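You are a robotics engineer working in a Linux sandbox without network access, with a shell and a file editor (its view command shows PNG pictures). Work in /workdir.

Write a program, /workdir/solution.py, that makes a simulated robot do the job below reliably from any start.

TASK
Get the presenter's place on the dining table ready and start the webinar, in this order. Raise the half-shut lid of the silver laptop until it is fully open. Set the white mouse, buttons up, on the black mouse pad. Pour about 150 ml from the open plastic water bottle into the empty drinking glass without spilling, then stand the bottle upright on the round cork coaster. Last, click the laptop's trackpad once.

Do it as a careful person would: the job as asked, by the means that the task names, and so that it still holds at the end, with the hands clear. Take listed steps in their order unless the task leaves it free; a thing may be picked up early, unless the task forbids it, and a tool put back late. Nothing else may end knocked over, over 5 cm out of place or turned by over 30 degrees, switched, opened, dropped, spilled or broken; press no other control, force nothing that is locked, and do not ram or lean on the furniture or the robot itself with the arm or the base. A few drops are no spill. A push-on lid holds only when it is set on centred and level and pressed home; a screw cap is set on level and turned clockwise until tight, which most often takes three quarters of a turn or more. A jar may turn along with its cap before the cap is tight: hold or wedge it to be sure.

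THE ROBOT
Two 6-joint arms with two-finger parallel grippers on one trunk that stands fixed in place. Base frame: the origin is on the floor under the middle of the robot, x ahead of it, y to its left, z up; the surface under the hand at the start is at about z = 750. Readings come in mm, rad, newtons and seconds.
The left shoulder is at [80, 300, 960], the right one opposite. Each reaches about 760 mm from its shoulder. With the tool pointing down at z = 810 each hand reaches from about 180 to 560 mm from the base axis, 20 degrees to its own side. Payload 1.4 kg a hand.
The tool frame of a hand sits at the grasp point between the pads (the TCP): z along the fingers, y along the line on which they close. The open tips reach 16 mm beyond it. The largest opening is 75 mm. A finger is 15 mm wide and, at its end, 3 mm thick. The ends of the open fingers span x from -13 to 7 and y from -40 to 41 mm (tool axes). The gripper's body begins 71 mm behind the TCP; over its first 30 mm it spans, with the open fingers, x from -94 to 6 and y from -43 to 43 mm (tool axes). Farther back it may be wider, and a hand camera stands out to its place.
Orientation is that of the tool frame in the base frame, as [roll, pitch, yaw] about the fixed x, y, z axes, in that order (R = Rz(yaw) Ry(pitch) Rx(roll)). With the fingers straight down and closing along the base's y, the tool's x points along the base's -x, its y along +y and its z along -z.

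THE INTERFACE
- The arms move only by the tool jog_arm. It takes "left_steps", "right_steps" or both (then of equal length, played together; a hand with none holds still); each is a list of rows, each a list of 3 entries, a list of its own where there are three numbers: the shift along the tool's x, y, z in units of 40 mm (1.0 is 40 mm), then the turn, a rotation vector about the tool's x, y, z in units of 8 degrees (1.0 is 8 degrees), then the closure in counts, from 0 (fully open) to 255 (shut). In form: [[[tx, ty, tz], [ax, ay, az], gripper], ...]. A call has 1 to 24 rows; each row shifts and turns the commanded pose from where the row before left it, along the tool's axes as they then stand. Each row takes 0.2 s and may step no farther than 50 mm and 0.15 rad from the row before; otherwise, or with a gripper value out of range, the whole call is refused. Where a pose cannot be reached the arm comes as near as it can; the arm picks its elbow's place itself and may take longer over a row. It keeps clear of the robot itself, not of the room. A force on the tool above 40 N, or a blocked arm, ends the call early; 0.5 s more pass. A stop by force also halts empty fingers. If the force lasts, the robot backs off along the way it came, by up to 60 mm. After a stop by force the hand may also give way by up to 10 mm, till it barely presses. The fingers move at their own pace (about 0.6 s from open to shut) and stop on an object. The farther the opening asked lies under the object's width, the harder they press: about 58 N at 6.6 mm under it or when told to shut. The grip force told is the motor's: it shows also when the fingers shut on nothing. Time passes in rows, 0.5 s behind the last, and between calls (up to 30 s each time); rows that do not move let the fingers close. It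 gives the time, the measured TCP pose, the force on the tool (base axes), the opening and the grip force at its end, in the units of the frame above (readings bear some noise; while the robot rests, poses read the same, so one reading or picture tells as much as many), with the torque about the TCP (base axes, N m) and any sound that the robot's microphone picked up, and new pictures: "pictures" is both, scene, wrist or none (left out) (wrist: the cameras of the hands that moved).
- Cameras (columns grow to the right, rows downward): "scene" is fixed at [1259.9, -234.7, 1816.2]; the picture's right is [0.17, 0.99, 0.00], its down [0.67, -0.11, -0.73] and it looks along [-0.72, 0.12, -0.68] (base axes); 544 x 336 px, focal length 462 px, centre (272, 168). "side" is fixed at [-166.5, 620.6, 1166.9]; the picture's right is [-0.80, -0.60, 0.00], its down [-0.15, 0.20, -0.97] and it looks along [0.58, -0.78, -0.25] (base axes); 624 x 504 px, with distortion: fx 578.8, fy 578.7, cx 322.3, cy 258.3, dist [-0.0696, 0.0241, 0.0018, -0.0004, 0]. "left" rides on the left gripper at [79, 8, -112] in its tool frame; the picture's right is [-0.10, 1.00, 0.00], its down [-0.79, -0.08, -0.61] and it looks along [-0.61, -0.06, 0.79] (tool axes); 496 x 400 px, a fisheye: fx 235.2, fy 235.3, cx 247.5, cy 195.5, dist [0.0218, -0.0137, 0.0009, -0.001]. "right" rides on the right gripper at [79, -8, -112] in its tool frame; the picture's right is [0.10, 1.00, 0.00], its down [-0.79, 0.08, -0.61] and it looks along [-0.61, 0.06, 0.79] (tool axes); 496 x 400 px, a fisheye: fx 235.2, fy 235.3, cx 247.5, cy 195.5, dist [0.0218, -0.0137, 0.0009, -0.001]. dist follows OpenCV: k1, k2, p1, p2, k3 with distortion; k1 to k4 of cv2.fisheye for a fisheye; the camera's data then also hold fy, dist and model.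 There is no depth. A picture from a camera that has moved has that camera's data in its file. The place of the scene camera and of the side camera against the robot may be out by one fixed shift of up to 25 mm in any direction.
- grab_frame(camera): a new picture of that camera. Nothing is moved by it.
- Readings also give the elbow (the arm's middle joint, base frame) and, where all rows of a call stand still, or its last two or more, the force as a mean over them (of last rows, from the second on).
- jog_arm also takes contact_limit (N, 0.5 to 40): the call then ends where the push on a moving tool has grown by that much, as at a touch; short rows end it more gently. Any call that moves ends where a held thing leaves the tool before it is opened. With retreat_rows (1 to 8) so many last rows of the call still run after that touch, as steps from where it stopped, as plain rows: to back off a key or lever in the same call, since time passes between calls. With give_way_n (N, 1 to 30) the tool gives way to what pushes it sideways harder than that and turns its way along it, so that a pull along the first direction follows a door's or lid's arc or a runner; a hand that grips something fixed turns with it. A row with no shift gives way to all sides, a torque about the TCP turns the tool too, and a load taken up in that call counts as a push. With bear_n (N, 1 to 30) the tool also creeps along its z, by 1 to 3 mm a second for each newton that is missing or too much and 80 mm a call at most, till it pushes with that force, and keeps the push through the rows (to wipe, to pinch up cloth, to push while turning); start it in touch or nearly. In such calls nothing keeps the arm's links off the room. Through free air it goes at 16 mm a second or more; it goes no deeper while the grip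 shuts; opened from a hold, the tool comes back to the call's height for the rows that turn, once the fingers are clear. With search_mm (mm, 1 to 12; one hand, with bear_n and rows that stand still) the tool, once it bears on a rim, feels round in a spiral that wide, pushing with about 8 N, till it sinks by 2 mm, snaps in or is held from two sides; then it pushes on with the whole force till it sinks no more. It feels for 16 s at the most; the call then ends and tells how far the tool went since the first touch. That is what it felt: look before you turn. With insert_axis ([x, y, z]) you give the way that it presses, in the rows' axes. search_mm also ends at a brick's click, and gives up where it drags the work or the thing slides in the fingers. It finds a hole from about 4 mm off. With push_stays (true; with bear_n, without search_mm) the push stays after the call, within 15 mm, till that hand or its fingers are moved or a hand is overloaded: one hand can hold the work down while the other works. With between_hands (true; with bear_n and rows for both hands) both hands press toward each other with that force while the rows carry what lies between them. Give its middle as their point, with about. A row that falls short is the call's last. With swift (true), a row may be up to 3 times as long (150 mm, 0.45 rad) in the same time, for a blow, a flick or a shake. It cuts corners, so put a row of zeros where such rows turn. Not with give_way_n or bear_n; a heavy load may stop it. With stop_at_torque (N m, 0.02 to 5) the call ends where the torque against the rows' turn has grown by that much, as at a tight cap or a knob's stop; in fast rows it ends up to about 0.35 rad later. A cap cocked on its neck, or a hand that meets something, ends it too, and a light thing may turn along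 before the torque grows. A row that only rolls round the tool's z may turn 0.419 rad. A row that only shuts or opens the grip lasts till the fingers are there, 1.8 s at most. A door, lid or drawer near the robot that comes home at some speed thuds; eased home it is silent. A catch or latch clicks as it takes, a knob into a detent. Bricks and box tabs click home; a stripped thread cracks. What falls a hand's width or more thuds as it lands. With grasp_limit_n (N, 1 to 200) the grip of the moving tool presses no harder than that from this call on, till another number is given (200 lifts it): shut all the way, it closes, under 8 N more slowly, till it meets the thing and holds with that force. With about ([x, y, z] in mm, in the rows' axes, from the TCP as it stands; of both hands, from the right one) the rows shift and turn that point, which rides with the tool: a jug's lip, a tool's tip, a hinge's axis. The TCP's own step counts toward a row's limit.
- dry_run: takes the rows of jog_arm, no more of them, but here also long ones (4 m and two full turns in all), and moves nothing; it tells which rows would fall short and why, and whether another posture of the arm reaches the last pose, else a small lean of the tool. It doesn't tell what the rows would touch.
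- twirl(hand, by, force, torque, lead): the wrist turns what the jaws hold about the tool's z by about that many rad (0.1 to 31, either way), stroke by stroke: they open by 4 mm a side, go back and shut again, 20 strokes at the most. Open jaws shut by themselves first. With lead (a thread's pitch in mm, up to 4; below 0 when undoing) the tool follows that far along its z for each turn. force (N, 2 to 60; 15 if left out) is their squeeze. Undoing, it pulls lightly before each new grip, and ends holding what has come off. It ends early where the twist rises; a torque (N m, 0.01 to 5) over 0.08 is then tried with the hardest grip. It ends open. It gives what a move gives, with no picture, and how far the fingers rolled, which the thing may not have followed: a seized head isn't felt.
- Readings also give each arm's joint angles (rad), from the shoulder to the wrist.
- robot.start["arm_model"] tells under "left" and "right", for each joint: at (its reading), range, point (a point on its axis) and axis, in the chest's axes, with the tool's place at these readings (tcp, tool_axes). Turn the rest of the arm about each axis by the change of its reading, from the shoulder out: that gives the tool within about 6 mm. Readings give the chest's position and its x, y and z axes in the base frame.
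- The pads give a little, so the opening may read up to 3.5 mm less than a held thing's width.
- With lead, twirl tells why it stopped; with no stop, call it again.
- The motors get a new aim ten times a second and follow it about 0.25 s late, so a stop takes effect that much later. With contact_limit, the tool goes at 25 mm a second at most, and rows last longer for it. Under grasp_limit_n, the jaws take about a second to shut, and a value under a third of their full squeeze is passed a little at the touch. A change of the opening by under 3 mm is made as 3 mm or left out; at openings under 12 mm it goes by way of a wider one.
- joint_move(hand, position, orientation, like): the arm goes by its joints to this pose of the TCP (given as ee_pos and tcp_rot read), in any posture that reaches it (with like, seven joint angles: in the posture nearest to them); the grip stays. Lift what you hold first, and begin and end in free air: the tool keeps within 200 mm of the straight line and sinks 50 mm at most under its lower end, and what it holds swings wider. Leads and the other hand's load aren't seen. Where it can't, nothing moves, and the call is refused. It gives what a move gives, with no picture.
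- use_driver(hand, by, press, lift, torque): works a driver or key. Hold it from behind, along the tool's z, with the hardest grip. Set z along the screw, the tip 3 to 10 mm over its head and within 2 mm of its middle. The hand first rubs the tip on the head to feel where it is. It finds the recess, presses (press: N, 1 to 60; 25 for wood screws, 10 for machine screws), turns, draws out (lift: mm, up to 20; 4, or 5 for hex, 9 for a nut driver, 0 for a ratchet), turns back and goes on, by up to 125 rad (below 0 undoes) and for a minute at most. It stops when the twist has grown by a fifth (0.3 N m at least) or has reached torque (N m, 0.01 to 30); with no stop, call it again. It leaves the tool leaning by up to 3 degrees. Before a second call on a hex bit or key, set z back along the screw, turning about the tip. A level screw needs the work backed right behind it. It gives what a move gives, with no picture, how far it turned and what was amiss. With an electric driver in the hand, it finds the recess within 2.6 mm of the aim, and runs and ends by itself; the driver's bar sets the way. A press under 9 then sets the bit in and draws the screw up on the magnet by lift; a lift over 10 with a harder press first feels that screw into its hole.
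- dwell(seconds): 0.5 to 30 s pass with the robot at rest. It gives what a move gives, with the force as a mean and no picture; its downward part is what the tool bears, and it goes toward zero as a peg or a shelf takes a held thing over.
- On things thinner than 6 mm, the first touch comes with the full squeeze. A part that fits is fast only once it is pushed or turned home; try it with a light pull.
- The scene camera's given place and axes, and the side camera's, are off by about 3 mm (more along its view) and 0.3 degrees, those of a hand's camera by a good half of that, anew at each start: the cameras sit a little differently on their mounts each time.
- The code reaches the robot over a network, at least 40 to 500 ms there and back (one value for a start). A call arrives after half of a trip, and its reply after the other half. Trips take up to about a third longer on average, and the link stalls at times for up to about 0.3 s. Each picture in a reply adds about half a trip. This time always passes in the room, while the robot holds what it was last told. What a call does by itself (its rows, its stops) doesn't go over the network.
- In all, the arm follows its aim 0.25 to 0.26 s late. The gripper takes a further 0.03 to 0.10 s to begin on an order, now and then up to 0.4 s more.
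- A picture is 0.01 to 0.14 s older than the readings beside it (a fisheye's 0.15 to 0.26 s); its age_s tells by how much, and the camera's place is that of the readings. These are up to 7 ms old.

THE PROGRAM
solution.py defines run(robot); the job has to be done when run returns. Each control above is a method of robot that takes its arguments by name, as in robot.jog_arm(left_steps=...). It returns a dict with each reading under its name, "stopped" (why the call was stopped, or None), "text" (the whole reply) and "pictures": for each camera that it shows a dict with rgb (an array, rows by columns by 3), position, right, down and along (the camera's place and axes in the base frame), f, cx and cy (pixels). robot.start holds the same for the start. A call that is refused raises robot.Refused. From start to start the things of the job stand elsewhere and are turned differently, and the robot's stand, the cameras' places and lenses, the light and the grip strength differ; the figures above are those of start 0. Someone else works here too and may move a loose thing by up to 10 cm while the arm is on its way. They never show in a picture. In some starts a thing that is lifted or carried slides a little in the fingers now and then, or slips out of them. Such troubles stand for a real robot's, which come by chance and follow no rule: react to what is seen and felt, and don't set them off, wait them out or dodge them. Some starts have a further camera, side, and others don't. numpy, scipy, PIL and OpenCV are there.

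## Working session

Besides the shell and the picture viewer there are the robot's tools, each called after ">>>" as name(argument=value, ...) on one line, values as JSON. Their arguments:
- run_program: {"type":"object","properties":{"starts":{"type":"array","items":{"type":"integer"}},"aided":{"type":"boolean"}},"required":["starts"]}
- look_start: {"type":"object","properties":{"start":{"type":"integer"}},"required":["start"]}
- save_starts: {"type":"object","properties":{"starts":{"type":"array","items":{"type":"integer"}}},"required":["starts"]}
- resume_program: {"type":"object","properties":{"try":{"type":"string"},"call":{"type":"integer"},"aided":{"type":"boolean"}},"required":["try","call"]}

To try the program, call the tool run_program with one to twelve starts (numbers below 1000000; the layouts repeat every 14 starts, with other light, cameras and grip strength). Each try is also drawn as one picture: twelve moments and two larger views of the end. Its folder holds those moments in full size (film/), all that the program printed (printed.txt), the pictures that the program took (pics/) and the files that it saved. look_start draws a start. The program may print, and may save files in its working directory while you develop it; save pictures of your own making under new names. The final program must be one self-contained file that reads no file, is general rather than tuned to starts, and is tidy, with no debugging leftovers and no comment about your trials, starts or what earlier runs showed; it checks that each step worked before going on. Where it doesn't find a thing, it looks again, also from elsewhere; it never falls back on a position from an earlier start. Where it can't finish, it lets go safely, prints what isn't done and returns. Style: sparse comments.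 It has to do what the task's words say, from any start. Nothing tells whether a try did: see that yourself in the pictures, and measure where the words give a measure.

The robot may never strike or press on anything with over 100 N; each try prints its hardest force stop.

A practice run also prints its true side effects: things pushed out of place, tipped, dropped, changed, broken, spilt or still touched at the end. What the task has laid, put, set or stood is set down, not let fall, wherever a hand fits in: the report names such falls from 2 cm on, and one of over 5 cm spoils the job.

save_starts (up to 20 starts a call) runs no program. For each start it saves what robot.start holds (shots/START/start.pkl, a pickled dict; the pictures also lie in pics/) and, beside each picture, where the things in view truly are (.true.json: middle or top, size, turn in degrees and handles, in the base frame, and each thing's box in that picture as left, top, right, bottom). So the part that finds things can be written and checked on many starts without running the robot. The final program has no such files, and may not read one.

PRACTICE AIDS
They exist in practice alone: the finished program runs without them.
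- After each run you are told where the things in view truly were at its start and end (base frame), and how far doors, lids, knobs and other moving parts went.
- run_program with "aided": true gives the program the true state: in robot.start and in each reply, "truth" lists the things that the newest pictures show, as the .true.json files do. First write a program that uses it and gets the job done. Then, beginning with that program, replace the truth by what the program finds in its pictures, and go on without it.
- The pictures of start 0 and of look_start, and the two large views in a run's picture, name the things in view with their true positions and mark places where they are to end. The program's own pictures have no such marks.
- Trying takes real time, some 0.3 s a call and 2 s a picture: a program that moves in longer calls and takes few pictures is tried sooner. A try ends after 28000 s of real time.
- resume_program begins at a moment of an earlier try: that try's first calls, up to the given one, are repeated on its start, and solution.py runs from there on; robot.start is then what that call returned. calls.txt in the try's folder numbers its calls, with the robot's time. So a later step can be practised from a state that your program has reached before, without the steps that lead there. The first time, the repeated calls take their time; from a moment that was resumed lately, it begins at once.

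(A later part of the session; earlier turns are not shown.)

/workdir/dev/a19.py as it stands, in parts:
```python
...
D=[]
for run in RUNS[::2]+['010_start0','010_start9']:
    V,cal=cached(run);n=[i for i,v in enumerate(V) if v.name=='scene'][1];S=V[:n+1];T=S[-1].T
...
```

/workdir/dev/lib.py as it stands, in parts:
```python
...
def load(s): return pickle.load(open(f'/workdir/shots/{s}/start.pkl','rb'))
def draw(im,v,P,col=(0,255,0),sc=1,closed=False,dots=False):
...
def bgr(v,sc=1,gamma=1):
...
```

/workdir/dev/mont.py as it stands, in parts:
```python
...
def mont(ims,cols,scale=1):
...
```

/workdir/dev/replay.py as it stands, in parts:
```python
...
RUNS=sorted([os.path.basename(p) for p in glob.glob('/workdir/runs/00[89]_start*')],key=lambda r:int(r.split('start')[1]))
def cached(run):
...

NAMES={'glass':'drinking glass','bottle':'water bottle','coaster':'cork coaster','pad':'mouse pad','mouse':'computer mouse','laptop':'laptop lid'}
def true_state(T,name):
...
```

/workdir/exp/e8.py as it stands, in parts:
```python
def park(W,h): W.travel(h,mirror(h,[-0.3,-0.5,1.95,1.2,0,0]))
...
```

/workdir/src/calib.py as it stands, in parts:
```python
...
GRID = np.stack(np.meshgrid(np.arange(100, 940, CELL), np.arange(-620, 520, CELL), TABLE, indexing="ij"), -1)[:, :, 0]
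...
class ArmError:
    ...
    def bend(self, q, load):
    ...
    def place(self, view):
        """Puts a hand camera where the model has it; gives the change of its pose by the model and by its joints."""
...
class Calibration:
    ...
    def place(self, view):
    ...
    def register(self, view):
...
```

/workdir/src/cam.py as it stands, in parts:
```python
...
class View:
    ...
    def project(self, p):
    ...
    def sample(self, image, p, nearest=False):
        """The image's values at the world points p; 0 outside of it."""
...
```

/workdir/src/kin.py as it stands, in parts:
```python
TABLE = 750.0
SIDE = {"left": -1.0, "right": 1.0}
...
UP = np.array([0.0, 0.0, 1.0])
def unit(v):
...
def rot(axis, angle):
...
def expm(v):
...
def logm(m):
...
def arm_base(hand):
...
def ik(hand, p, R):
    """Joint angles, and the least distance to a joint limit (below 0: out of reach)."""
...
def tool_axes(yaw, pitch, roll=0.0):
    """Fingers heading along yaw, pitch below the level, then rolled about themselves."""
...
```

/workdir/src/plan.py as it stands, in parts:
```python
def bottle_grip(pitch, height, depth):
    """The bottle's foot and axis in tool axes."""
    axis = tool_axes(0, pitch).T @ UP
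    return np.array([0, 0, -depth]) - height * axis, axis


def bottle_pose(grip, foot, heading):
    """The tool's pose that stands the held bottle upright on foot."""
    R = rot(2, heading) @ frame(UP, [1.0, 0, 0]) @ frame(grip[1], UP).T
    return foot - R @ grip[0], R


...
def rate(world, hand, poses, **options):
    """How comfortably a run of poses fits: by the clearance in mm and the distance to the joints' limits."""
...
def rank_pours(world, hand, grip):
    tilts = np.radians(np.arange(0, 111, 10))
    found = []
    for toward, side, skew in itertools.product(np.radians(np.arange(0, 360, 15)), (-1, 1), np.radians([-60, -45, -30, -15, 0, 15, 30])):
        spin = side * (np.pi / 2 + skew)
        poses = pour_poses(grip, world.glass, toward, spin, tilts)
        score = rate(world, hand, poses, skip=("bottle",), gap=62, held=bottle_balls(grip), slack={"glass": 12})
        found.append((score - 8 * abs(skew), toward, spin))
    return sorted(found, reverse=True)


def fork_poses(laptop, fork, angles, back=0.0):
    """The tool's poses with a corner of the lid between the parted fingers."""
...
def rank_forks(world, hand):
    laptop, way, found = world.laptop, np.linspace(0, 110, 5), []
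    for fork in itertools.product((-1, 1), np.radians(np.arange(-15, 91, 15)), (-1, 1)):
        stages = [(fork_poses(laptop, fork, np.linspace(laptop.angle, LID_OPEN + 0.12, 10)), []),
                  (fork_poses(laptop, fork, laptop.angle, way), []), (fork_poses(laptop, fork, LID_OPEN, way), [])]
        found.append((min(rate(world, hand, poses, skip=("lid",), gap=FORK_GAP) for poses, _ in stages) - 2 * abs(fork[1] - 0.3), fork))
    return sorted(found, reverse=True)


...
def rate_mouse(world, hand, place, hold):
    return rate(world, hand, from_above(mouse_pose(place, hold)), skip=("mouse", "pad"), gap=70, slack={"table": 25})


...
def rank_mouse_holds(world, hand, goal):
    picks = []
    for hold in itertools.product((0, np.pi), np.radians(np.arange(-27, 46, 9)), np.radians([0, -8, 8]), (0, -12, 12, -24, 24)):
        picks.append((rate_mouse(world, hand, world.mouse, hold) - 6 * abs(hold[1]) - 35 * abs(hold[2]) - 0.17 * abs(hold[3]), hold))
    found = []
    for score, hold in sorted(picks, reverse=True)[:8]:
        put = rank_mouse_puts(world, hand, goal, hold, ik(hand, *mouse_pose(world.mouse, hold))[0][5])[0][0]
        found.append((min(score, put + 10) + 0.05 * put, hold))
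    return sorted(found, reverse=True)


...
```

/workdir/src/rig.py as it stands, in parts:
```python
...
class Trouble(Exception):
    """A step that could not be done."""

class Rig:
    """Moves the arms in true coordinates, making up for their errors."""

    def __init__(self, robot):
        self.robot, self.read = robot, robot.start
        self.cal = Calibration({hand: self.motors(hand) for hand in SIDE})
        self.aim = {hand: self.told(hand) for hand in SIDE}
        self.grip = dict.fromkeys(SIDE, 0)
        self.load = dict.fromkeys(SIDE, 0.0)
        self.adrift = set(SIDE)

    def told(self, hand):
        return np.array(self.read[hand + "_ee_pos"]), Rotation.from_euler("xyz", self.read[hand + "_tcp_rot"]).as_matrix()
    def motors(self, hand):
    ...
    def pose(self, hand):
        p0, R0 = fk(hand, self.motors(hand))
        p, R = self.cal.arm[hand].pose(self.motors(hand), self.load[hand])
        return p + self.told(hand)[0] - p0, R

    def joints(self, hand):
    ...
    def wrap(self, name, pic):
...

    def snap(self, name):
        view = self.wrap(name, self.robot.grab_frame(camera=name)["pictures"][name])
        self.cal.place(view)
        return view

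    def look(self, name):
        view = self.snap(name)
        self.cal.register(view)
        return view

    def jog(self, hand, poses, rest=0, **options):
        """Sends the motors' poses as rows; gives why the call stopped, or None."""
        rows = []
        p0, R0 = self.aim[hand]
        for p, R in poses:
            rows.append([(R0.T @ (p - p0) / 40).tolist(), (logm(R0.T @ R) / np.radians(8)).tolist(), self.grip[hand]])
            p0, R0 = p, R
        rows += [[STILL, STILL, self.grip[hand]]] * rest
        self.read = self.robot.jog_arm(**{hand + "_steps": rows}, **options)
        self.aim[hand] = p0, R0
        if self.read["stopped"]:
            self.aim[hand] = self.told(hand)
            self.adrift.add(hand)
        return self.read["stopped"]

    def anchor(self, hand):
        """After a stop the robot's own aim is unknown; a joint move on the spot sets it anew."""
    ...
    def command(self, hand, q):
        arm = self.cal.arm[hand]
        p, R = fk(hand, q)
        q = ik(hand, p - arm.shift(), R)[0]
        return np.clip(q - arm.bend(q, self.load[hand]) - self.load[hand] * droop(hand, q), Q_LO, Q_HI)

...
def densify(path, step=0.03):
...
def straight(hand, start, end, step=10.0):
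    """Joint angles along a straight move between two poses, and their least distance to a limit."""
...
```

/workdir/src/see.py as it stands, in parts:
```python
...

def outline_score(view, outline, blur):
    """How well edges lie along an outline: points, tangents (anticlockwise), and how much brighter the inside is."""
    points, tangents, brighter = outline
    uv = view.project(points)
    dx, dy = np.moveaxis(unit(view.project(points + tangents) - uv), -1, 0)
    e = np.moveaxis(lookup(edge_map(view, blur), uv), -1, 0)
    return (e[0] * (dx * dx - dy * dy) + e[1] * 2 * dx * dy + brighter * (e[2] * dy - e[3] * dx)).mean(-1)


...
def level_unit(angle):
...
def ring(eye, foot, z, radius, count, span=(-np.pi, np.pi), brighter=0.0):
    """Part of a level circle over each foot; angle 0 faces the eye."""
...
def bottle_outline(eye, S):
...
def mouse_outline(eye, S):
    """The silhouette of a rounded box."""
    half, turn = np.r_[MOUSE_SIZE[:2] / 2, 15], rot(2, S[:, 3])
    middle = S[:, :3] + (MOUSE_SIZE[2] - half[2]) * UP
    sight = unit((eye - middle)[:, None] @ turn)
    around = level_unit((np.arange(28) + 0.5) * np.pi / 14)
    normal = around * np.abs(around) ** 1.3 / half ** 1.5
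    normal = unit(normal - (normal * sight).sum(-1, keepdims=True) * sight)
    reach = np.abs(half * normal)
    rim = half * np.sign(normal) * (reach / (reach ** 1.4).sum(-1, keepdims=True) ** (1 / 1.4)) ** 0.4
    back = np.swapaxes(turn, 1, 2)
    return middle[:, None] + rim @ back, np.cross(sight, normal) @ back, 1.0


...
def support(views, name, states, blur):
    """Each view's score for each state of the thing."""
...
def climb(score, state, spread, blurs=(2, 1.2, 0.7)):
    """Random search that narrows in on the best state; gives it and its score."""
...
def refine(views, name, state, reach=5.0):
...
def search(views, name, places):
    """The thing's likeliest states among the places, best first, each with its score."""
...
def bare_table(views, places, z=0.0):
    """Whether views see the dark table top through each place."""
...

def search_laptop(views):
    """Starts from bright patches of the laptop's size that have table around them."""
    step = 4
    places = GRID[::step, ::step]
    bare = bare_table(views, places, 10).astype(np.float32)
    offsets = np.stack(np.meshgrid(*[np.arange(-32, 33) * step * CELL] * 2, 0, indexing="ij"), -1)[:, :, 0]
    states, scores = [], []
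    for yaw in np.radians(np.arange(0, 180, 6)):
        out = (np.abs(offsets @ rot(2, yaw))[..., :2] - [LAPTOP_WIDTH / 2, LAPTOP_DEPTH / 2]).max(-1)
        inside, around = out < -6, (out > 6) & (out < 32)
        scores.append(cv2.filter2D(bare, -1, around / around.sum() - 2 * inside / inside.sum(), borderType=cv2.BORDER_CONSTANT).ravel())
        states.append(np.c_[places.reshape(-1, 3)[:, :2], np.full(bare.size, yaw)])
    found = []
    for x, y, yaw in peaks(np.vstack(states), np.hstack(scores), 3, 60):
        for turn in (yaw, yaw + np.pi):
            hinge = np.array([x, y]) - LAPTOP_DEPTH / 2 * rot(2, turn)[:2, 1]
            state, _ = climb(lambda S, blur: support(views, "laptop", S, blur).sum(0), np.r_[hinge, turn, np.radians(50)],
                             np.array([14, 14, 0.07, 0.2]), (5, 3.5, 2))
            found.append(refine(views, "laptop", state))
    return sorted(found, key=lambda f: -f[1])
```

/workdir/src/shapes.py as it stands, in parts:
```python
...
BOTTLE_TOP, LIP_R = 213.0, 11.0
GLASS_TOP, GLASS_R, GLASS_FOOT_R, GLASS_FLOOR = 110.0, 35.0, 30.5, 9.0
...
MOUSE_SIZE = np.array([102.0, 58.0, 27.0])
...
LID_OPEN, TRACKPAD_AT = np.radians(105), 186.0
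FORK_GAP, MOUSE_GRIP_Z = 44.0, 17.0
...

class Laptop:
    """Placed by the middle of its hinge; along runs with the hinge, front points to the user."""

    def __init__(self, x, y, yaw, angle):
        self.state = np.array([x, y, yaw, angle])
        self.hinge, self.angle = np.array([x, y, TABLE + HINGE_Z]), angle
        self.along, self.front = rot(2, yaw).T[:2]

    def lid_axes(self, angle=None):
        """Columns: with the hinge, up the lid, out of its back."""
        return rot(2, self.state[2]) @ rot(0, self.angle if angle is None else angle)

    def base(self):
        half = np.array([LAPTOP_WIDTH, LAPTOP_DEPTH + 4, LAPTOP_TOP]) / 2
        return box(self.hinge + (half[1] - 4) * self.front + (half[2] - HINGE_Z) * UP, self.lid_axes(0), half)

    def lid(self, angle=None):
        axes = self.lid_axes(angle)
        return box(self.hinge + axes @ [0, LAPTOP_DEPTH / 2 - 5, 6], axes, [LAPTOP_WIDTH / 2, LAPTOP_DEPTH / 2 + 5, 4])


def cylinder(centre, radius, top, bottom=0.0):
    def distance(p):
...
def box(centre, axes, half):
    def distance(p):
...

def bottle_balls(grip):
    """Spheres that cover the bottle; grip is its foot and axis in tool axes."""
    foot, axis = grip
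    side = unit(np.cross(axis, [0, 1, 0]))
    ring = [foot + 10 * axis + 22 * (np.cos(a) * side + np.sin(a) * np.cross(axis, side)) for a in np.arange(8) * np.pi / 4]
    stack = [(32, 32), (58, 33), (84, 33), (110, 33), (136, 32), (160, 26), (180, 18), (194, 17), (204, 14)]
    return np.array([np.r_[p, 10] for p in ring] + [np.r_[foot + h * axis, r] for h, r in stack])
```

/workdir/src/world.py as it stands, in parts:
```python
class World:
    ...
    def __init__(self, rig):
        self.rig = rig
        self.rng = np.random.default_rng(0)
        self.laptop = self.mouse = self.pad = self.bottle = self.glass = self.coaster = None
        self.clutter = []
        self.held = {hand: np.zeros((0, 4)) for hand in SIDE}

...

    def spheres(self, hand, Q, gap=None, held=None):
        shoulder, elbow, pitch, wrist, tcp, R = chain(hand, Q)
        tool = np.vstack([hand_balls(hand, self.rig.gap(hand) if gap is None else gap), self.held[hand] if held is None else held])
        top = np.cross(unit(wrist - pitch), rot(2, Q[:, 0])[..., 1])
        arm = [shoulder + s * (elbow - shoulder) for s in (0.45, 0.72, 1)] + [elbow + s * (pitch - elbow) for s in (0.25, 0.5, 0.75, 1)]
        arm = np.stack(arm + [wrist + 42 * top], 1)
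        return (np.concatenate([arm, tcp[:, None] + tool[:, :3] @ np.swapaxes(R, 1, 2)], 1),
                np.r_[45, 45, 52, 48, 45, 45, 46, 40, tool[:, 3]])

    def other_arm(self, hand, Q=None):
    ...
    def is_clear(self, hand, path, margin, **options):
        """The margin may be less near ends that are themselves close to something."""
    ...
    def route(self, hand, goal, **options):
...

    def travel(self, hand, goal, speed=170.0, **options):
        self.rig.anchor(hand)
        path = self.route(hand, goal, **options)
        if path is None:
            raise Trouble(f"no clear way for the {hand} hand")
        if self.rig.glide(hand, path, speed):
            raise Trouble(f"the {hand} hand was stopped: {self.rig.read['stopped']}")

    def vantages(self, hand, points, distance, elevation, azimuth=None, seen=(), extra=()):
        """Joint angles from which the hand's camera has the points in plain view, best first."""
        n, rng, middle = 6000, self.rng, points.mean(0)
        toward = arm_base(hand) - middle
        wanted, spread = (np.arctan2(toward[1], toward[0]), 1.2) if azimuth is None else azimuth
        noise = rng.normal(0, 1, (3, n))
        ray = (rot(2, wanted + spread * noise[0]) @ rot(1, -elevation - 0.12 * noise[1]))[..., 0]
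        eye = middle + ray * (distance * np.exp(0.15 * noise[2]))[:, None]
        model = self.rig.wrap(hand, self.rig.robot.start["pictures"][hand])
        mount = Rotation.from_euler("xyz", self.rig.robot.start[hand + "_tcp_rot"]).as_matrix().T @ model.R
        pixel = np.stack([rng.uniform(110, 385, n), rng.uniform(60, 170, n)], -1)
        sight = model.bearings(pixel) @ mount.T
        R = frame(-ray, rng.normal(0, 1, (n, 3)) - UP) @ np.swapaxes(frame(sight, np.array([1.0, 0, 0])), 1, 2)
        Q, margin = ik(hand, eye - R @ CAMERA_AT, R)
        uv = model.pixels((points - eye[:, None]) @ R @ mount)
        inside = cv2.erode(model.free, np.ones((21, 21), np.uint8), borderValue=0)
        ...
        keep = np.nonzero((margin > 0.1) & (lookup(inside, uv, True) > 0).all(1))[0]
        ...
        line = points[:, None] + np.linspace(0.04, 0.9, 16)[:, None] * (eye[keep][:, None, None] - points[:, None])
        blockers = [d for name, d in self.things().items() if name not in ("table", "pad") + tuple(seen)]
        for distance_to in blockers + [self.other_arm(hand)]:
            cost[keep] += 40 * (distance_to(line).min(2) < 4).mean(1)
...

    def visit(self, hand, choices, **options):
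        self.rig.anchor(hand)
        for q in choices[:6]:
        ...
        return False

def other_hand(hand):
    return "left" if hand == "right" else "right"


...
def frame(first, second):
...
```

View /workdir/view/a.png

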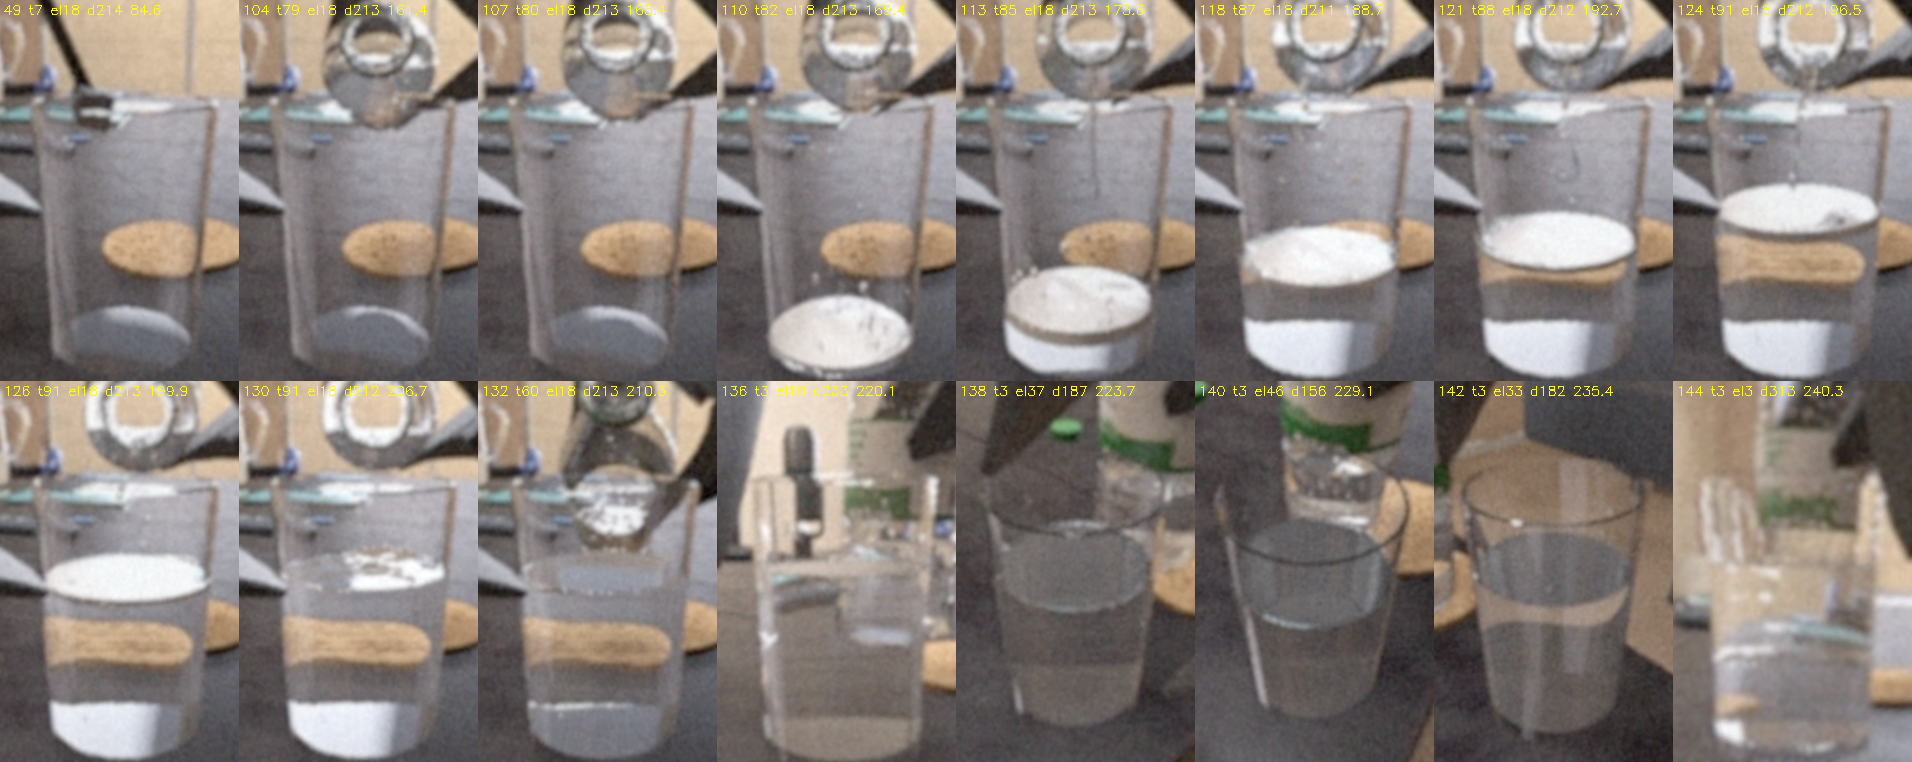

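```bash
cd /workdir; cat > dev/a21.py <<'E'
exec(open('/workdir/dev/replay.py').read())
import collections;S=collections.defaultdict(list)
for run in RUNS[int(sys.argv[1])::2]:
    V,cal=cached(run);n=[i for i,v in enumerate(V) if v.name=='scene'][1];T=V[n].T
    if run[9:] in('19','22'): continue
    fixed=[V[n]]+[v for v in V if v.name=='side'][:1];park={h:[v for v in V[3:n] if v.hand==h and v.call>0][0] for h in SIDE}
    for name in('glass','bottle','mouse','coaster'):
        st=refine(V[:n+1],name,true_state(T,name))[0]
        for v in fixed+list(park.values()): S[name,v.name].append(support([v],name,st,1.2)[0,0])
        G=GRID[::4,::4].reshape(-1,3);P=G[np.linalg.norm(G-st[:3],axis=1)<130]
        for o in('glass','bottle'):
            if o!=name and name in('glass','bottle'): P=P[np.linalg.norm(P-true_state(T,o),axis=1)>55]
        for v in [v for v in V[n+1:] if v.note==name]:
            S[name,'close'].append(support([v],name,st,1.2)[0,0])
            for tag,vs in(('1',[v]),('2',[v,fixed[0]]),('4',[v]+fixed+[park[other_hand(v.hand)]])):
                s,t=refine(vs,name,st,2);F=search(vs,name,P[np.linalg.norm(P-st[:3],axis=1)>(40 if name in('glass','bottle') else 70)])
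                f=max([x[1] for x in F if np.linalg.norm(x[0][:2]-st[:2])>30]+[0]);S[name,tag].append((t,f,f/t,np.linalg.norm(s[:2]-st[:2])))
pickle.dump(dict(S),open(f'/tmp/s{sys.argv[1]}.pkl','wb'))
E
export OMP_NUM_THREADS=1 OPENBLAS_NUM_THREADS=1; (python3 dev/a21.py 0 & python3 dev/a21.py 1; wait); python3 - <<'E'
import pickle,numpy as np
np.set_printoptions(precision=2,suppress=True,linewidth=200)
a,b=[pickle.load(open(f'/tmp/s{k}.pkl','rb')) for k in(0,1)]
for k in a:
    x=np.array(a[k]+b[k]);print(k,np.percentile(x,[0,20,50,100],axis=0).T.round(2).tolist())
E
```

```text
('glass', 'scene') [0.09, 0.28, 0.36, 0.5]
('glass', 'side') [0.25, 0.36, 0.44, 0.59]
('glass', 'left') [0.12, 0.23, 0.32, 0.44]
('glass', 'right') [0.25, 0.33, 0.38, 0.52]
('glass', 'close') [0.28, 0.34, 0.39, 0.54]
('glass', '1') [[0.34, 0.42, 0.49, 0.59], [0.16, 0.21, 0.25, 0.37], [0.27, 0.42, 0.51, 0.86], [0.5, 1.63, 2.33, 4.47]]
('glass', '2') [[0.47, 0.76, 0.87, 1.1], [0.24, 0.31, 0.37, 0.48], [0.25, 0.36, 0.42, 0.75], [0.36, 1.04, 1.68, 4.44]]
('glass', '4') [[1.31, 1.55, 1.71, 2.03], [0.45, 0.54, 0.59, 0.85], [0.26, 0.33, 0.36, 0.46], [0.09, 0.52, 1.01, 1.91]]
('bottle', 'scene') [0.31, 0.43, 0.5, 0.61]
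('bottle', 'side') [0.36, 0.43, 0.52, 0.62]
('bottle', 'left') [0.0, 0.31, 0.37, 0.42]
('bottle', 'right') [0.13, 0.22, 0.35, 0.53]
('bottle', 'close') [0.32, 0.36, 0.41, 0.51]
('bottle', '1') [[0.36, 0.41, 0.47, 0.57], [0.17, 0.2, 0.22, 0.28], [0.33, 0.42, 0.49, 0.65], [0.27, 0.73, 0.97, 3.11]]
('bottle', '2') [[0.83, 0.94, 1.05, 1.23], [0.24, 0.3, 0.34, 0.59], [0.24, 0.27, 0.34, 0.56], [0.25, 0.57, 0.91, 1.24]]
('bottle', '4') [[1.57, 1.73, 2.01, 2.4], [0.31, 0.38, 0.42, 0.62], [0.15, 0.19, 0.22, 0.34], [0.17, 0.41, 0.68, 1.03]]
('mouse', 'scene') [1.63, 1.74, 1.83, 1.9]
('mouse', 'side') [0.92, 1.52, 1.77, 1.98]
('mouse', 'left') [0.94, 1.29, 1.46, 1.84]
('mouse', 'right') [0.82, 1.51, 1.7, 1.8]
('mouse', 'close') [0.49, 0.7, 0.88, 1.31]
('mouse', '1') [[0.91, 1.19, 1.42, 1.78], [0.47, 0.52, 0.54, 1.03], [0.33, 0.36, 0.43, 0.69], [1.13, 1.51, 2.73, 5.4]]
('mouse', '2') [[2.65, 2.78, 3.06, 3.76], [0.83, 0.87, 1.17, 1.45], [0.22, 0.31, 0.36, 0.53], [0.62, 1.37, 2.5, 3.68]]
('mouse', '4') [[4.96, 5.59, 6.09, 6.7], [1.18, 1.41, 1.7, 2.36], [0.19, 0.23, 0.29, 0.43], [0.28, 0.79, 1.23, 1.81]]
('coaster', 'scene') [1.39, 1.72, 1.88, 1.99]
('coaster', 'side') [1.1, 1.47, 1.79, 1.98]
('coaster', 'left') [0.54, 0.89, 1.36, 1.81]
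('coaster', 'right') [1.34, 1.86, 1.9, 1.94]
('coaster', 'close') [1.55, 1.6, 1.64, 1.82]
('coaster', '1') [[1.64, 1.67, 1.72, 1.91], [0.19, 0.19, 0.23, 0.36], [0.11, 0.11, 0.13, 0.21], [0.31, 0.36, 0.52, 1.08]]
('coaster', '2') [[3.25, 3.61, 3.76, 3.98], [0.39, 0.4, 0.5, 0.66], [0.1, 0.11, 0.13, 0.2], [0.16, 0.38, 0.55, 1.1]]
('coaster', '4') [[5.32, 6.03, 7.02, 7.93], [0.51, 0.67, 0.74, 1.5], [0.08, 0.09, 0.11, 0.21], [0.18, 0.24, 0.32, 1.12]]
```

```bash
cd /workdir; cat > dev/a22.py <<'E'
exec(open('/workdir/dev/replay.py').read())
def mo(eye,S,p):
    half,turn=np.array(p[:3]),rot(2,S[:,3]);middle=S[:,:3]+p[3]*UP;q=p[4]
    sight=unit((eye-middle)[:,None]@turn);around=level_unit((np.arange(28)+0.5)*np.pi/14)
    normal=around*np.abs(around)**1.3/half**1.5
    normal=unit(normal-(normal*sight).sum(-1,keepdims=True)*sight);reach=np.abs(half*normal)
    rim=half*np.sign(normal)*(reach/(reach**q).sum(-1,keepdims=True)**(1/q))**(q-1);back=np.swapaxes(turn,1,2)
    return middle[:,None]+rim@back,np.cross(sight,normal)@back,1.0
D=[]
for run in RUNS+['010_start0','010_start9']:
    V,cal=cached(run);n=[i for i,v in enumerate(V) if v.name=='scene'][1];T=V[n].T;t=true_state(T,'mouse')
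    off=np.mean([refine(V[:n+1],k,true_state(T,k))[0][:3]-true_state(T,k)[:3] for k in('coaster','glass')],0);t[:3]+=off
    for v in V:
        if v.hand and v.matched>=8 and np.linalg.norm(v.pos-t[:3])<330 and np.allclose(v.T['computer mouse']['centre'],T['computer mouse']['centre'],atol=1) and support([v],'mouse',t,2)[0,0]>.5: D.append((v,t))
print(len(D))
d=np.array([[x,y,0,0] for x in(-1.5,0,1.5) for y in(-1.5,0,1.5)])
def f(P,blur): return np.array([np.mean([outline_score(v,mo(v.pos,t+d,p),blur).max() for v,t in D]) for p in P])
p0=np.array([51,29,15,12,1.4]);print(f([p0],.7))
p,s=climb(f,p0,np.array([1.5,1.5,3,3,.1]),(1.2,.7));print(p,s)
ims=[]
for v,t in D[::max(1,len(D)//16)][:16]:
    im=bgr(v,4,.7);draw(im,v,mo(v.pos,t[None],p)[0][0],sc=4,dots=True,col=(0,0,255));u=(v.project(t[:3]+12*UP)*4).astype(int)
    ims.append(cv2.getRectSubPix(im,(440,440),tuple(u.astype(float))))
cv2.imwrite('view/a.png',mont(ims,8,0.5))
E
python3 dev/a22.py
```

```text
39
[0.977]
[50.938 29.234 10.443  7.429  1.365] 1.3863803658638831
```

View /workdir/view/a.png

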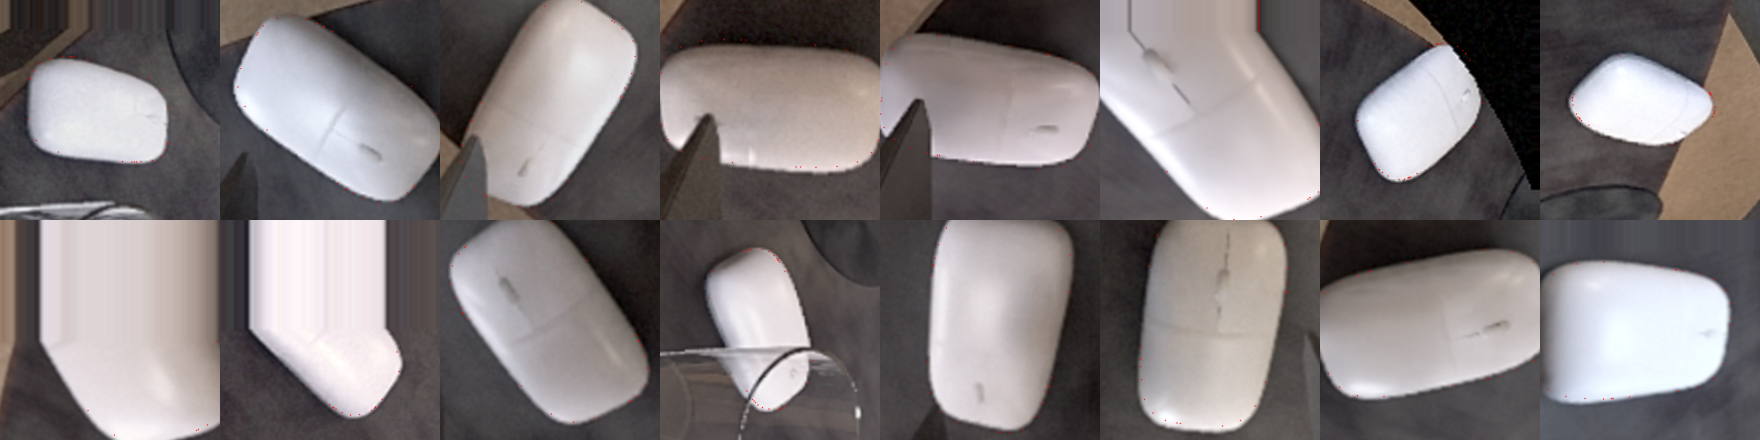

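```bash
cd /workdir; python3 - <<'E'
import re
# ---- see.py
s=open('src/see.py').read()
s=s.replace('''    half, turn = np.r_[MOUSE_SIZE[:2] / 2, 15], rot(2, S[:, 3])
    middle = S[:, :3] + (MOUSE_SIZE[2] - half[2]) * UP
''','''    half, turn, power = np.r_[MOUSE_SIZE[:2] / 2, 10.5], rot(2, S[:, 3]), 1.365
    middle = S[:, :3] + 7.5 * UP
''').replace("(reach / (reach ** 1.4).sum(-1, keepdims=True) ** (1 / 1.4)) ** 0.4","(reach / np.linalg.norm(reach, power, -1, True)) ** (power - 1)")
s=s.replace("def search_laptop(views):","def search_laptop(views, angle):").replace("np.r_[hinge, turn, np.radians(50)]","np.r_[hinge, turn, angle]")
s+='''

def wheel_contrast(views, mouse):
    """How clearly a dark wheel shows on the mouse's far and near end."""
    u, w = np.meshgrid(np.arange(18.0, 42), np.arange(-12.0, 13), indexing="ij")
    found = np.zeros(2)
    for view, (k, end) in itertools.product(views, enumerate((1, -1))):
        top = mouse[:3] + np.stack([end * u, w, 29 - 0.27 * u], -1) @ rot(2, mouse[3]).T
        if view.sample(view.free, top, True).all():
            grey = np.log(ndimage.uniform_filter1d(view.sample(view.grey, top), 9, 0) + 5)
            found[k] = max(found[k], (np.minimum(grey[:, :-10], grey[:, 10:]) - grey[:, 5:-5]).max())
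    return found


def fit_grip(views, pose, grip):
    """The held bottle's pitch, height and depth in the hand, and how well they fit."""
    def score(S, blur):
        foot, axis = (np.array(part) @ pose[1].T for part in zip(*(bottle_grip(*s) for s in S)))
        axes, total = frame(axis, pose[1][:, 1])[..., [1, 2, 0]], 0
        for view in views:
            eye = np.einsum("ni,nij->nj", view.pos - pose[0] - foot, axes)
            points, tangents, brighter = bottle_outline(eye, 0 * eye)
            back = np.swapaxes(axes, 1, 2)
            total = total + outline_score(view, ((pose[0] + foot)[:, None] + points @ back, tangents @ back, brighter), blur)
        return total - 0.01 * (((S - grip) / [0.1, 10, 8]) ** 2).sum(1)
    return climb(score, np.array(grip), np.array([0.08, 9, 5]), (3, 2, 1.2, 0.7))


def surface_scores(view, empty, glass):
    """For each of LEVELS: how much a water surface shows there that the picture of the empty glass lacks."""
    out = ring(view.pos, glass[None], 0, 1, 48)[0] - glass
    points = glass + LEVELS[:, None, None] * UP + inner_radius(LEVELS)[:, None, None] * out
    tangents = np.cross(UP, out)
    now, before = (outline_scores(v, (points, tangents, 0), 1.2) for v in (view, empty))
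    gain = now - np.maximum(before, 0)
    near, far = gain[:, 15:33].mean(1), np.roll(gain, 24, 1)[:, 15:33].mean(1)
    return near + far + np.minimum(near, far)


def screen_picture(view, laptop):
    u, w = np.meshgrid(np.arange(-150.0, 150, 3), np.arange(50.0, 220, 3))
    points = laptop.hinge + np.stack([u, w, 0 * u + 3], -1) @ laptop.lid_axes().T
    return view.sample(cv2.GaussianBlur(view.rgb, (0, 0), 1.5), points).astype(float), view.sample(view.free, points, True) > 0
'''
s=s.replace("def outline_score(view, outline, blur):","def outline_scores(view, outline, blur):")
s=s.replace('''    return (e[0] * (dx * dx - dy * dy) + e[1] * 2 * dx * dy + brighter * (e[2] * dy - e[3] * dx)).mean(-1)
''','''    return e[0] * (dx * dx - dy * dy) + e[1] * 2 * dx * dy + brighter * (e[2] * dy - e[3] * dx)


def outline_score(view, outline, blur):
    return outline_scores(view, outline, blur).mean(-1)
''')
open('src/see.py','w').write(s)
# ---- shapes
s=open('src/shapes.py').read()
s=s.replace('''

class Laptop:''','''LEVELS = np.arange(GLASS_FLOOR, GLASS_TOP - 8, 0.5)


def inner_radius(z):
    return np.interp(z, [0, GLASS_TOP], [GLASS_FOOT_R, GLASS_R]) - 1.8


def millilitres(level):
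    return np.pi * inner_radius((level + GLASS_FLOOR) / 2) ** 2 * (level - GLASS_FLOOR) / 1000


class Laptop:''',1)
open('src/shapes.py','w').write(s)
# ---- rig
s=open('src/rig.py').read()
s=s.replace('''        self.adrift = set(SIDE)
''','''        self.adrift = set(SIDE)
        self.slack = {name: np.zeros(6) for name in self.read["pictures"]}
''')
s=s.replace("pose(self.motors(hand), self.load[hand])\n","pose(self.motors(hand), self.load[hand], self.slack[hand])\n")
a=s.index('    def snap(');b=s.index('    def jog(')
s=s[:a]+'''    def snap(self, name):
        view = self.wrap(name, self.robot.grab_frame(camera=name)["pictures"][name])
        view.slack = self.slack[name]
        self.cal.place(view)
        return view

    def look(self, name):
        """A new picture; that of a hand also tells where the hand truly is."""
        view = self.snap(name)
        if view.hand:
            view.slack = np.zeros(6)
            self.cal.register(view)
            self.slack[name] = view.slack
        return view

'''+s[b:]
s=s.replace("q - arm.bend(q, self.load[hand]) - self.load","q - arm.bend(q, self.load[hand]) - self.slack[hand] - self.load")
s=s.replace('''class Rig:''','''class Again(Exception):
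    """Something moved or slipped, so the step has to be planned anew."""


class Rig:''')
open('src/rig.py','w').write(s)
# ---- world
s=open('src/world.py').read()
a=s.index('        self.laptop = self.mouse');b=s.index('    def spheres(')
s=s[:a]+'''        self.at = {}
        self.depth = 2000.0
        self.held = {hand: np.zeros((0, 4)) for hand in SIDE}

    @property
    def laptop(self):
        return Laptop(*self.at["laptop"])

    def things(self):
        """Distance functions. What lies deeper in the table than the work is not surveyed, and so kept out of."""
        at = self.at
        found = {"table": lambda p: p[..., 2] - TABLE, "beyond": lambda p: self.depth - p[..., 0],
                 "plate": box([26, 0, 822], np.eye(3), [128, 434, 26]), "pole": cylinder([-20, 0], 50, 1600)}
        for hand in SIDE:
            found["base " + hand] = cylinder(arm_base(hand), 52, 995)
        if "laptop" in at:
            found["laptop"], found["lid"] = self.laptop.base(), self.laptop.lid()
        if "mouse" in at:
            found["mouse"] = box(at["mouse"][:3] + MOUSE_SIZE[2] / 2 * UP, rot(2, at["mouse"][3]), MOUSE_SIZE / 2)
        if "pad" in at:
            turn = rot(2, at["pad"][3])
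            found["wrist rest"] = box(at["pad"][:3] + turn @ [85, 0, 8], turn, [34, 52, 16])
        if "bottle" in at:
            body, neck = (cylinder(at["bottle"], r, at["bottle"][2] + top) for r, top in ((32, 168), (17, BOTTLE_TOP)))
            found["bottle"] = lambda p: np.minimum(body(p), neck(p))
        if "glass" in at:
            found["glass"] = cylinder(at["glass"], GLASS_R, TABLE + GLASS_TOP)
        return found

'''+s[b:]
a=s.index('    def travel(');b=s.index('    def vantages(')
s=s[:a]+'''    def level_route(self, hand, start, goal):
        """A way for a held thing that keeps it level and as low as can be."""
        turn = logm(goal[1] @ start[1].T)
        for margin, lift in ((22, 0), (22, 20), (10, 0), (10, 25), (10, 60), (10, 125), (3, 25)):
            spread = np.linspace(0, 1, 60)[:, None] * self.rng.normal(0, 1, (60, 3))
            for dx, dy, twist in spread:
                via = (start[0] + goal[0]) / 2 + [110 * dx, 110 * dy, lift], rot(2, 0.6 * twist) @ expm(turn / 2) @ start[1]
                if ik(hand, *via)[1] < 0.04:
                    continue
                stops = [start, (start[0] + lift * UP, start[1]), via, (goal[0] + lift * UP, goal[1]), goal]
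                legs, margins = zip(*(straight(hand, a, b) for a, b in zip(stops, stops[1:])))
                path = np.vstack(legs)
                if min(margins) > 0.02 and self.is_clear(hand, path, margin, slack={"table": 15}):
                    return path
        return None

'''+s[b:]
s=s.replace('''if name not in ("table", "pad") + tuple(seen)]
        for distance_to in blockers + [self.other_arm(hand)]:''','''if name not in ("table", "beyond", "wrist rest") + tuple(seen)]
        for distance_to in blockers + [self.other_arm(hand), *blocking]:''').replace("seen=(), extra=()):","seen=(), extra=(), blocking=()):")
a=s.index('\n    def visit(');b=s.index('\n\ndef other_hand')
s=s[:a]+s[b:]
open('src/world.py','w').write(s)
# ---- plan
s=open('src/plan.py').read()
s=s.replace("world.glass",'world.at["glass"]').replace("world.mouse",'world.at["mouse"]').replace('skip=("mouse", "pad")','skip=("mouse",)')
s=s.replace('''def bottle_pose(grip, foot, heading):
    """The tool's pose that stands the held bottle upright on foot."""
    R = rot(2, heading) @ frame(UP, [1.0, 0, 0]) @ frame(grip[1], UP).T
    return foot - R @ grip[0], R
''','''def bottle_pose(grip, foot, heading):
    """The tool's pose that stands the held bottle upright on foot."""
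    R = tool_axes(heading, grip[0])
    return foot - R @ bottle_grip(*grip)[0], R
''')
a=s.index('def bottle_grip');b=s.index('def bottle_pose');bg=s[a:b];s=s[b:]
s=s.replace('''        stages = [(fork_poses(laptop, fork, np.linspace(laptop.angle, LID_OPEN + 0.12, 10)), []),
                  (fork_poses(laptop, fork, laptop.angle, way), []), (fork_poses(laptop, fork, LID_OPEN, way), [])]
        found.append((min(rate(world, hand, poses, skip=("lid",), gap=FORK_GAP) for poses, _ in stages) - 2 * abs(fork[1] - 0.3), fork))
''','''        stages = [fork_poses(laptop, fork, np.linspace(laptop.angle, LID_OPEN + 0.2, 10)),
                  fork_poses(laptop, fork, laptop.angle, way), fork_poses(laptop, fork, LID_OPEN, way)]
        found.append((min(rate(world, hand, poses, skip=("lid",), gap=FORK_GAP) for poses in stages) - 2 * abs(fork[1] - 0.3), fork))
''')
open('src/plan.py','w').write(s)
s=open('src/shapes.py').read()
s=s.replace('''def bottle_balls(grip):
    """Spheres that cover the bottle; grip is its foot and axis in tool axes."""
    foot, axis = grip
''',bg.replace('''"""The bottle's foot and axis in tool axes."""''','''"""The bottle's foot and axis in tool axes, for fingers that dip by pitch, hold it at height and reach depth past its axis."""''')+'''def bottle_balls(grip):
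    foot, axis = bottle_grip(*grip)
''')
open('src/shapes.py','w').write(s)
E
cat > src/watch.py <<'E'
PARKED = [-0.1, -0.5, 1.92, 1.25, 0, 0]
SURVEY = [[0, -0.25, 1.75, 1.3, 0, 0], [0.45, -0.2, 1.7, 1.35, -0.25, -0.5], [0.75, 0.2, 1.25, 1.35, -0.2, 0.7],
          [0.1, 0.25, 1.25, 1.35, 0.3, -0.9], [-0.15, 0.1, 1.45, 1.25, 0.2, 0.6]]
SURE = {"laptop": 0.5, "bottle": 0.5, "glass": 0.48, "mouse": 1.25, "coaster": 1.0, "pad": 0.6}


def mirrored(hand, q):
    return np.array(q, float) * [SIDE[hand], 1, 1, 1, SIDE[hand], SIDE[hand]]


class Watch:
    """Finds the things, and keeps an eye on them while the arms move."""

    def __init__(self, world):
        self.world, self.rig, self.at = world, world.rig, world.at
        self.fixed = [name for name in self.rig.slack if name not in SIDE]
        self.places = None

    def survey(self):
        rig = self.rig
        views = [rig.wrap(name, pic) for name, pic in rig.robot.start["pictures"].items() if name in SIDE]
        for hand in SIDE:
            rig.anchor(hand)
            p, R = rig.pose(hand)
            self.glide(hand, straight(hand, (p, R), (p + [-15, 0, 100], tool_axes(0, 1.45)))[0])
            for q in SURVEY + [PARKED]:
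                self.glide(hand, [rig.joints(hand), mirrored(hand, q)])
                views.append(rig.snap(hand))
        views += [rig.snap(name) for name in self.fixed]
        if not rig.cal.survey(views):
            raise Trouble("the table top was not made out")
        rig.slack.update((name, view.slack) for name, view in zip(self.fixed[::-1], views[::-1]))
        grid = GRID[::4, ::4]
        on_table = cv2.blur(bare_table(views, grid).astype(np.float32), (21, 21)) > 0.25
        in_reach = np.min([np.linalg.norm(grid - arm_base(hand), axis=-1) for hand in SIDE], 0) < 850
        self.places = grid[on_table & in_reach & (grid[..., 0] > 170)]
        for name in [name for name in SURE if not self.find(views, name)]:
            self.seek(name)

    def candidates(self, views, name, near=None):
        if name == "laptop":
            return search_laptop(views, np.radians(50) if near is None else near[3])
        places = self.places if near is None else self.places[np.linalg.norm(self.places[:, :2] - near[:2], axis=1) < 135]
        if name == "glass" and "bottle" in self.at:
            places = places[np.linalg.norm(places - self.at["bottle"], axis=1) > 55]
        return search(views, name, places)

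    def find(self, views, name):
        state, score = self.candidates(views, name)[0]
        if score > SURE[name] * np.sqrt(len(views)):
            self.at[name] = state
            return True
        return False

    def seek(self, name):
        """Looks for a thing from several places high above the table."""
        world, last, views = self.world, self.at.pop(name, None), []
        unsure = box([600, 0, TABLE], np.eye(3), [430, 700, 230]) if last is None else cylinder(last, 120, TABLE + 200)
        for turn in (0, 0.9, -0.9, 0.4):
            for hand in SIDE:
                spot = world.rng.choice(self.places) if last is None else np.r_[last[:2], TABLE]
                toward = arm_base(hand) - spot
                if not len(world.held[hand]):
                    choices = world.vantages(hand, spot + [[0, 0, 0], [0, 0, 100]], 400, 1.0, (np.arctan2(toward[1], toward[0]) + turn, 0.4), extra=[unsure])
                    if self.visit(hand, choices, watchful=False, extra=[unsure]):
                        views.append(self.rig.look(hand))
                        self.visit(hand, [mirrored(hand, PARKED)], watchful=False, extra=[unsure])
            if views and self.find(views + [self.rig.look(camera) for camera in self.fixed], name):
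                return
        raise Trouble(f"the {name} was not found")

    def check(self, *needed):
        """Takes new pictures and brings the places up to date; the needed things have to show in them."""
        views = [self.rig.look(name) for name in self.rig.slack]
        moved = False
        for name in [name for name in SURE if name in self.at]:
            old, sure = self.at[name], SURE[name] * np.sqrt(len(views))
            start = old
            if name == "laptop" and name in needed:
                angles = np.c_[np.tile(old[:3], (60, 1)), np.radians(np.linspace(15, 133, 60))]
                start = angles[support(views, name, angles, 2).sum(0).argmax()]
            state, score = refine(views, name, start, 3)
            if score < 1.3 * sure:
                other, better = self.candidates(views, name, old)[0]
                if better > max(sure, 1.3 * score):
                    state, score = other, better
            if score > (0.55 if name in needed else 1) * sure:
                shift = np.linalg.norm(state[:2] - old[:2])
                if name in needed or shift > 10:
                    self.at[name] = state
                    moved |= shift > 10
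            elif name in needed:
                self.seek(name)
                moved = True
        if moved:
            raise Again("something was moved")
        return dict(zip(self.rig.slack, views))

    def glide(self, hand, path, speed=170.0, **options):
        stopped = self.rig.glide(hand, path, speed, **options)
        if stopped:
            raise Again(stopped)

    def follow(self, hand, path, speed=170.0, watchful=True, **options):
        """Near the glass and the bottle, which others may shift, it goes bit by bit and looks in between."""
        path, first = densify(path), 0
        centres, radii = self.world.spheres(hand, path)
        tall = [(distance(centres) - radii).min(1) for name, distance in self.world.things().items() if name in ("glass", "bottle")]
        room = np.min(tall + [np.full(len(path), 200.0)], 0)
        way = np.r_[0, np.cumsum(np.linalg.norm(np.diff(centres[:, 8:], axis=0), axis=-1).mean(1))]
        for k in range(len(path) if watchful else 0):
            if room[k] < 90 and way[k] - way[first] > 80 and way[-1] - way[k] > 35 and room[k:].min() < room[k] - 5:
                self.glide(hand, path[first:k + 1], speed, **options)
                self.check()
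                first = k
        self.glide(hand, path[first:], speed, **options)

    def visit(self, hand, choices, watchful=True, **options):
        """Takes the hand to the first of these joint angles to which there is a clear way."""
        self.rig.anchor(hand)
        for q in choices[:6]:
            path = self.world.route(hand, q, **options)
            if path is not None:
                self.rig.slack[hand] = np.zeros(6)
                self.follow(hand, path, watchful=watchful)
                return True
        return False

    def travel(self, hand, q, **options):
        if not self.visit(hand, [q], **options):
            raise Again(f"no clear way for the {hand} hand")

    def park(self, hand):
        if np.abs(self.rig.joints(hand) - mirrored(hand, PARKED)).max() > 0.12:
            self.travel(hand, mirrored(hand, PARKED), skip=("beyond",))
E
echo "head kin cam calib shapes rig world plan see watch job" > src/ORDER; cat src/plan.py | sed -n 1,50p
```

```text
def bottle_pose(grip, foot, heading):
    """The tool's pose that stands the held bottle upright on foot."""
    R = tool_axes(heading, grip[0])
    return foot - R @ bottle_grip(*grip)[0], R


def pour_poses(grip, glass, toward, spin, tilts):
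    """The tool's poses that hold the lip over the glass while the bottle leans by tilts."""
    tilts = np.atleast_1d(tilts)
    ahead = rot(2, toward)[:, 0]
    lean = rot(2, toward) @ rot(1, tilts) @ rot(2, -toward)
    back = np.interp(tilts, np.radians([0, 30, 55]), [85, 45, 12])
    height = np.maximum(np.interp(tilts, np.radians([30, 60, 85]), [55, 30, 24]) + GLASS_TOP,
                        28 + BOTTLE_TOP * np.cos(tilts) + 21 * np.sin(tilts))
    lip = np.r_[glass[:2], TABLE] - back[:, None] * ahead + height[:, None] * UP
    p, R = bottle_pose(grip, -BOTTLE_TOP * UP - LIP_R * ahead, toward + spin)
    return lip + lean @ p, lean @ R


def rate(world, hand, poses, **options):
    """How comfortably a run of poses fits: by the clearance in mm and the distance to the joints' limits."""
    Q, margin = ik(hand, *poses)
    if margin.min() < 0.04 or (len(Q) > 1 and np.abs(np.diff(Q, axis=0)).max() > 0.6):
        return -100.0
    room = world.clearance(hand, Q, **options).min()
    return min(room, 25, 120 * margin.min()) + 0.05 * min(room, 60) + 5 * min(margin.min(), 0.5)


def approach_poses(pose, lift):
    p, R = pose
    way = 85 * unit(-R[:, 2] + lift * UP) if lift < 2 else 120 * UP - 15 * R[:, 2]
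    return p + np.linspace(1, 0, 6)[:, None] * way, np.repeat(R[None], 6, 0)


def rank_stands(world, hand, grip, foot, skip):
    """Headings and ways of approach for an open hand round a bottle that stands at foot, best first."""
    out = foot - arm_base(hand)
    found = []
    for turn, lift in itertools.product(np.radians(np.arange(-100, 101, 10)), (0, 0.6, 2)):
        heading = np.arctan2(out[1], out[0]) + turn
        poses = approach_poses(bottle_pose(grip, foot, heading), lift)
        found.append((rate(world, hand, poses, skip=skip, gap=75, held=np.zeros((0, 4))) - abs(turn) - 1.5 * lift, heading, lift))
    return sorted(found, reverse=True)


def rank_pours(world, hand, grip):
    tilts = np.radians(np.arange(0, 111, 10))
    found = []
    for toward, side, skew in itertools.product(np.radians(np.arange(0, 360, 15)), (-1, 1), np.radians([-60, -45, -30, -15, 0, 15, 30])):
        spin = side * (np.pi / 2 + skew)
```

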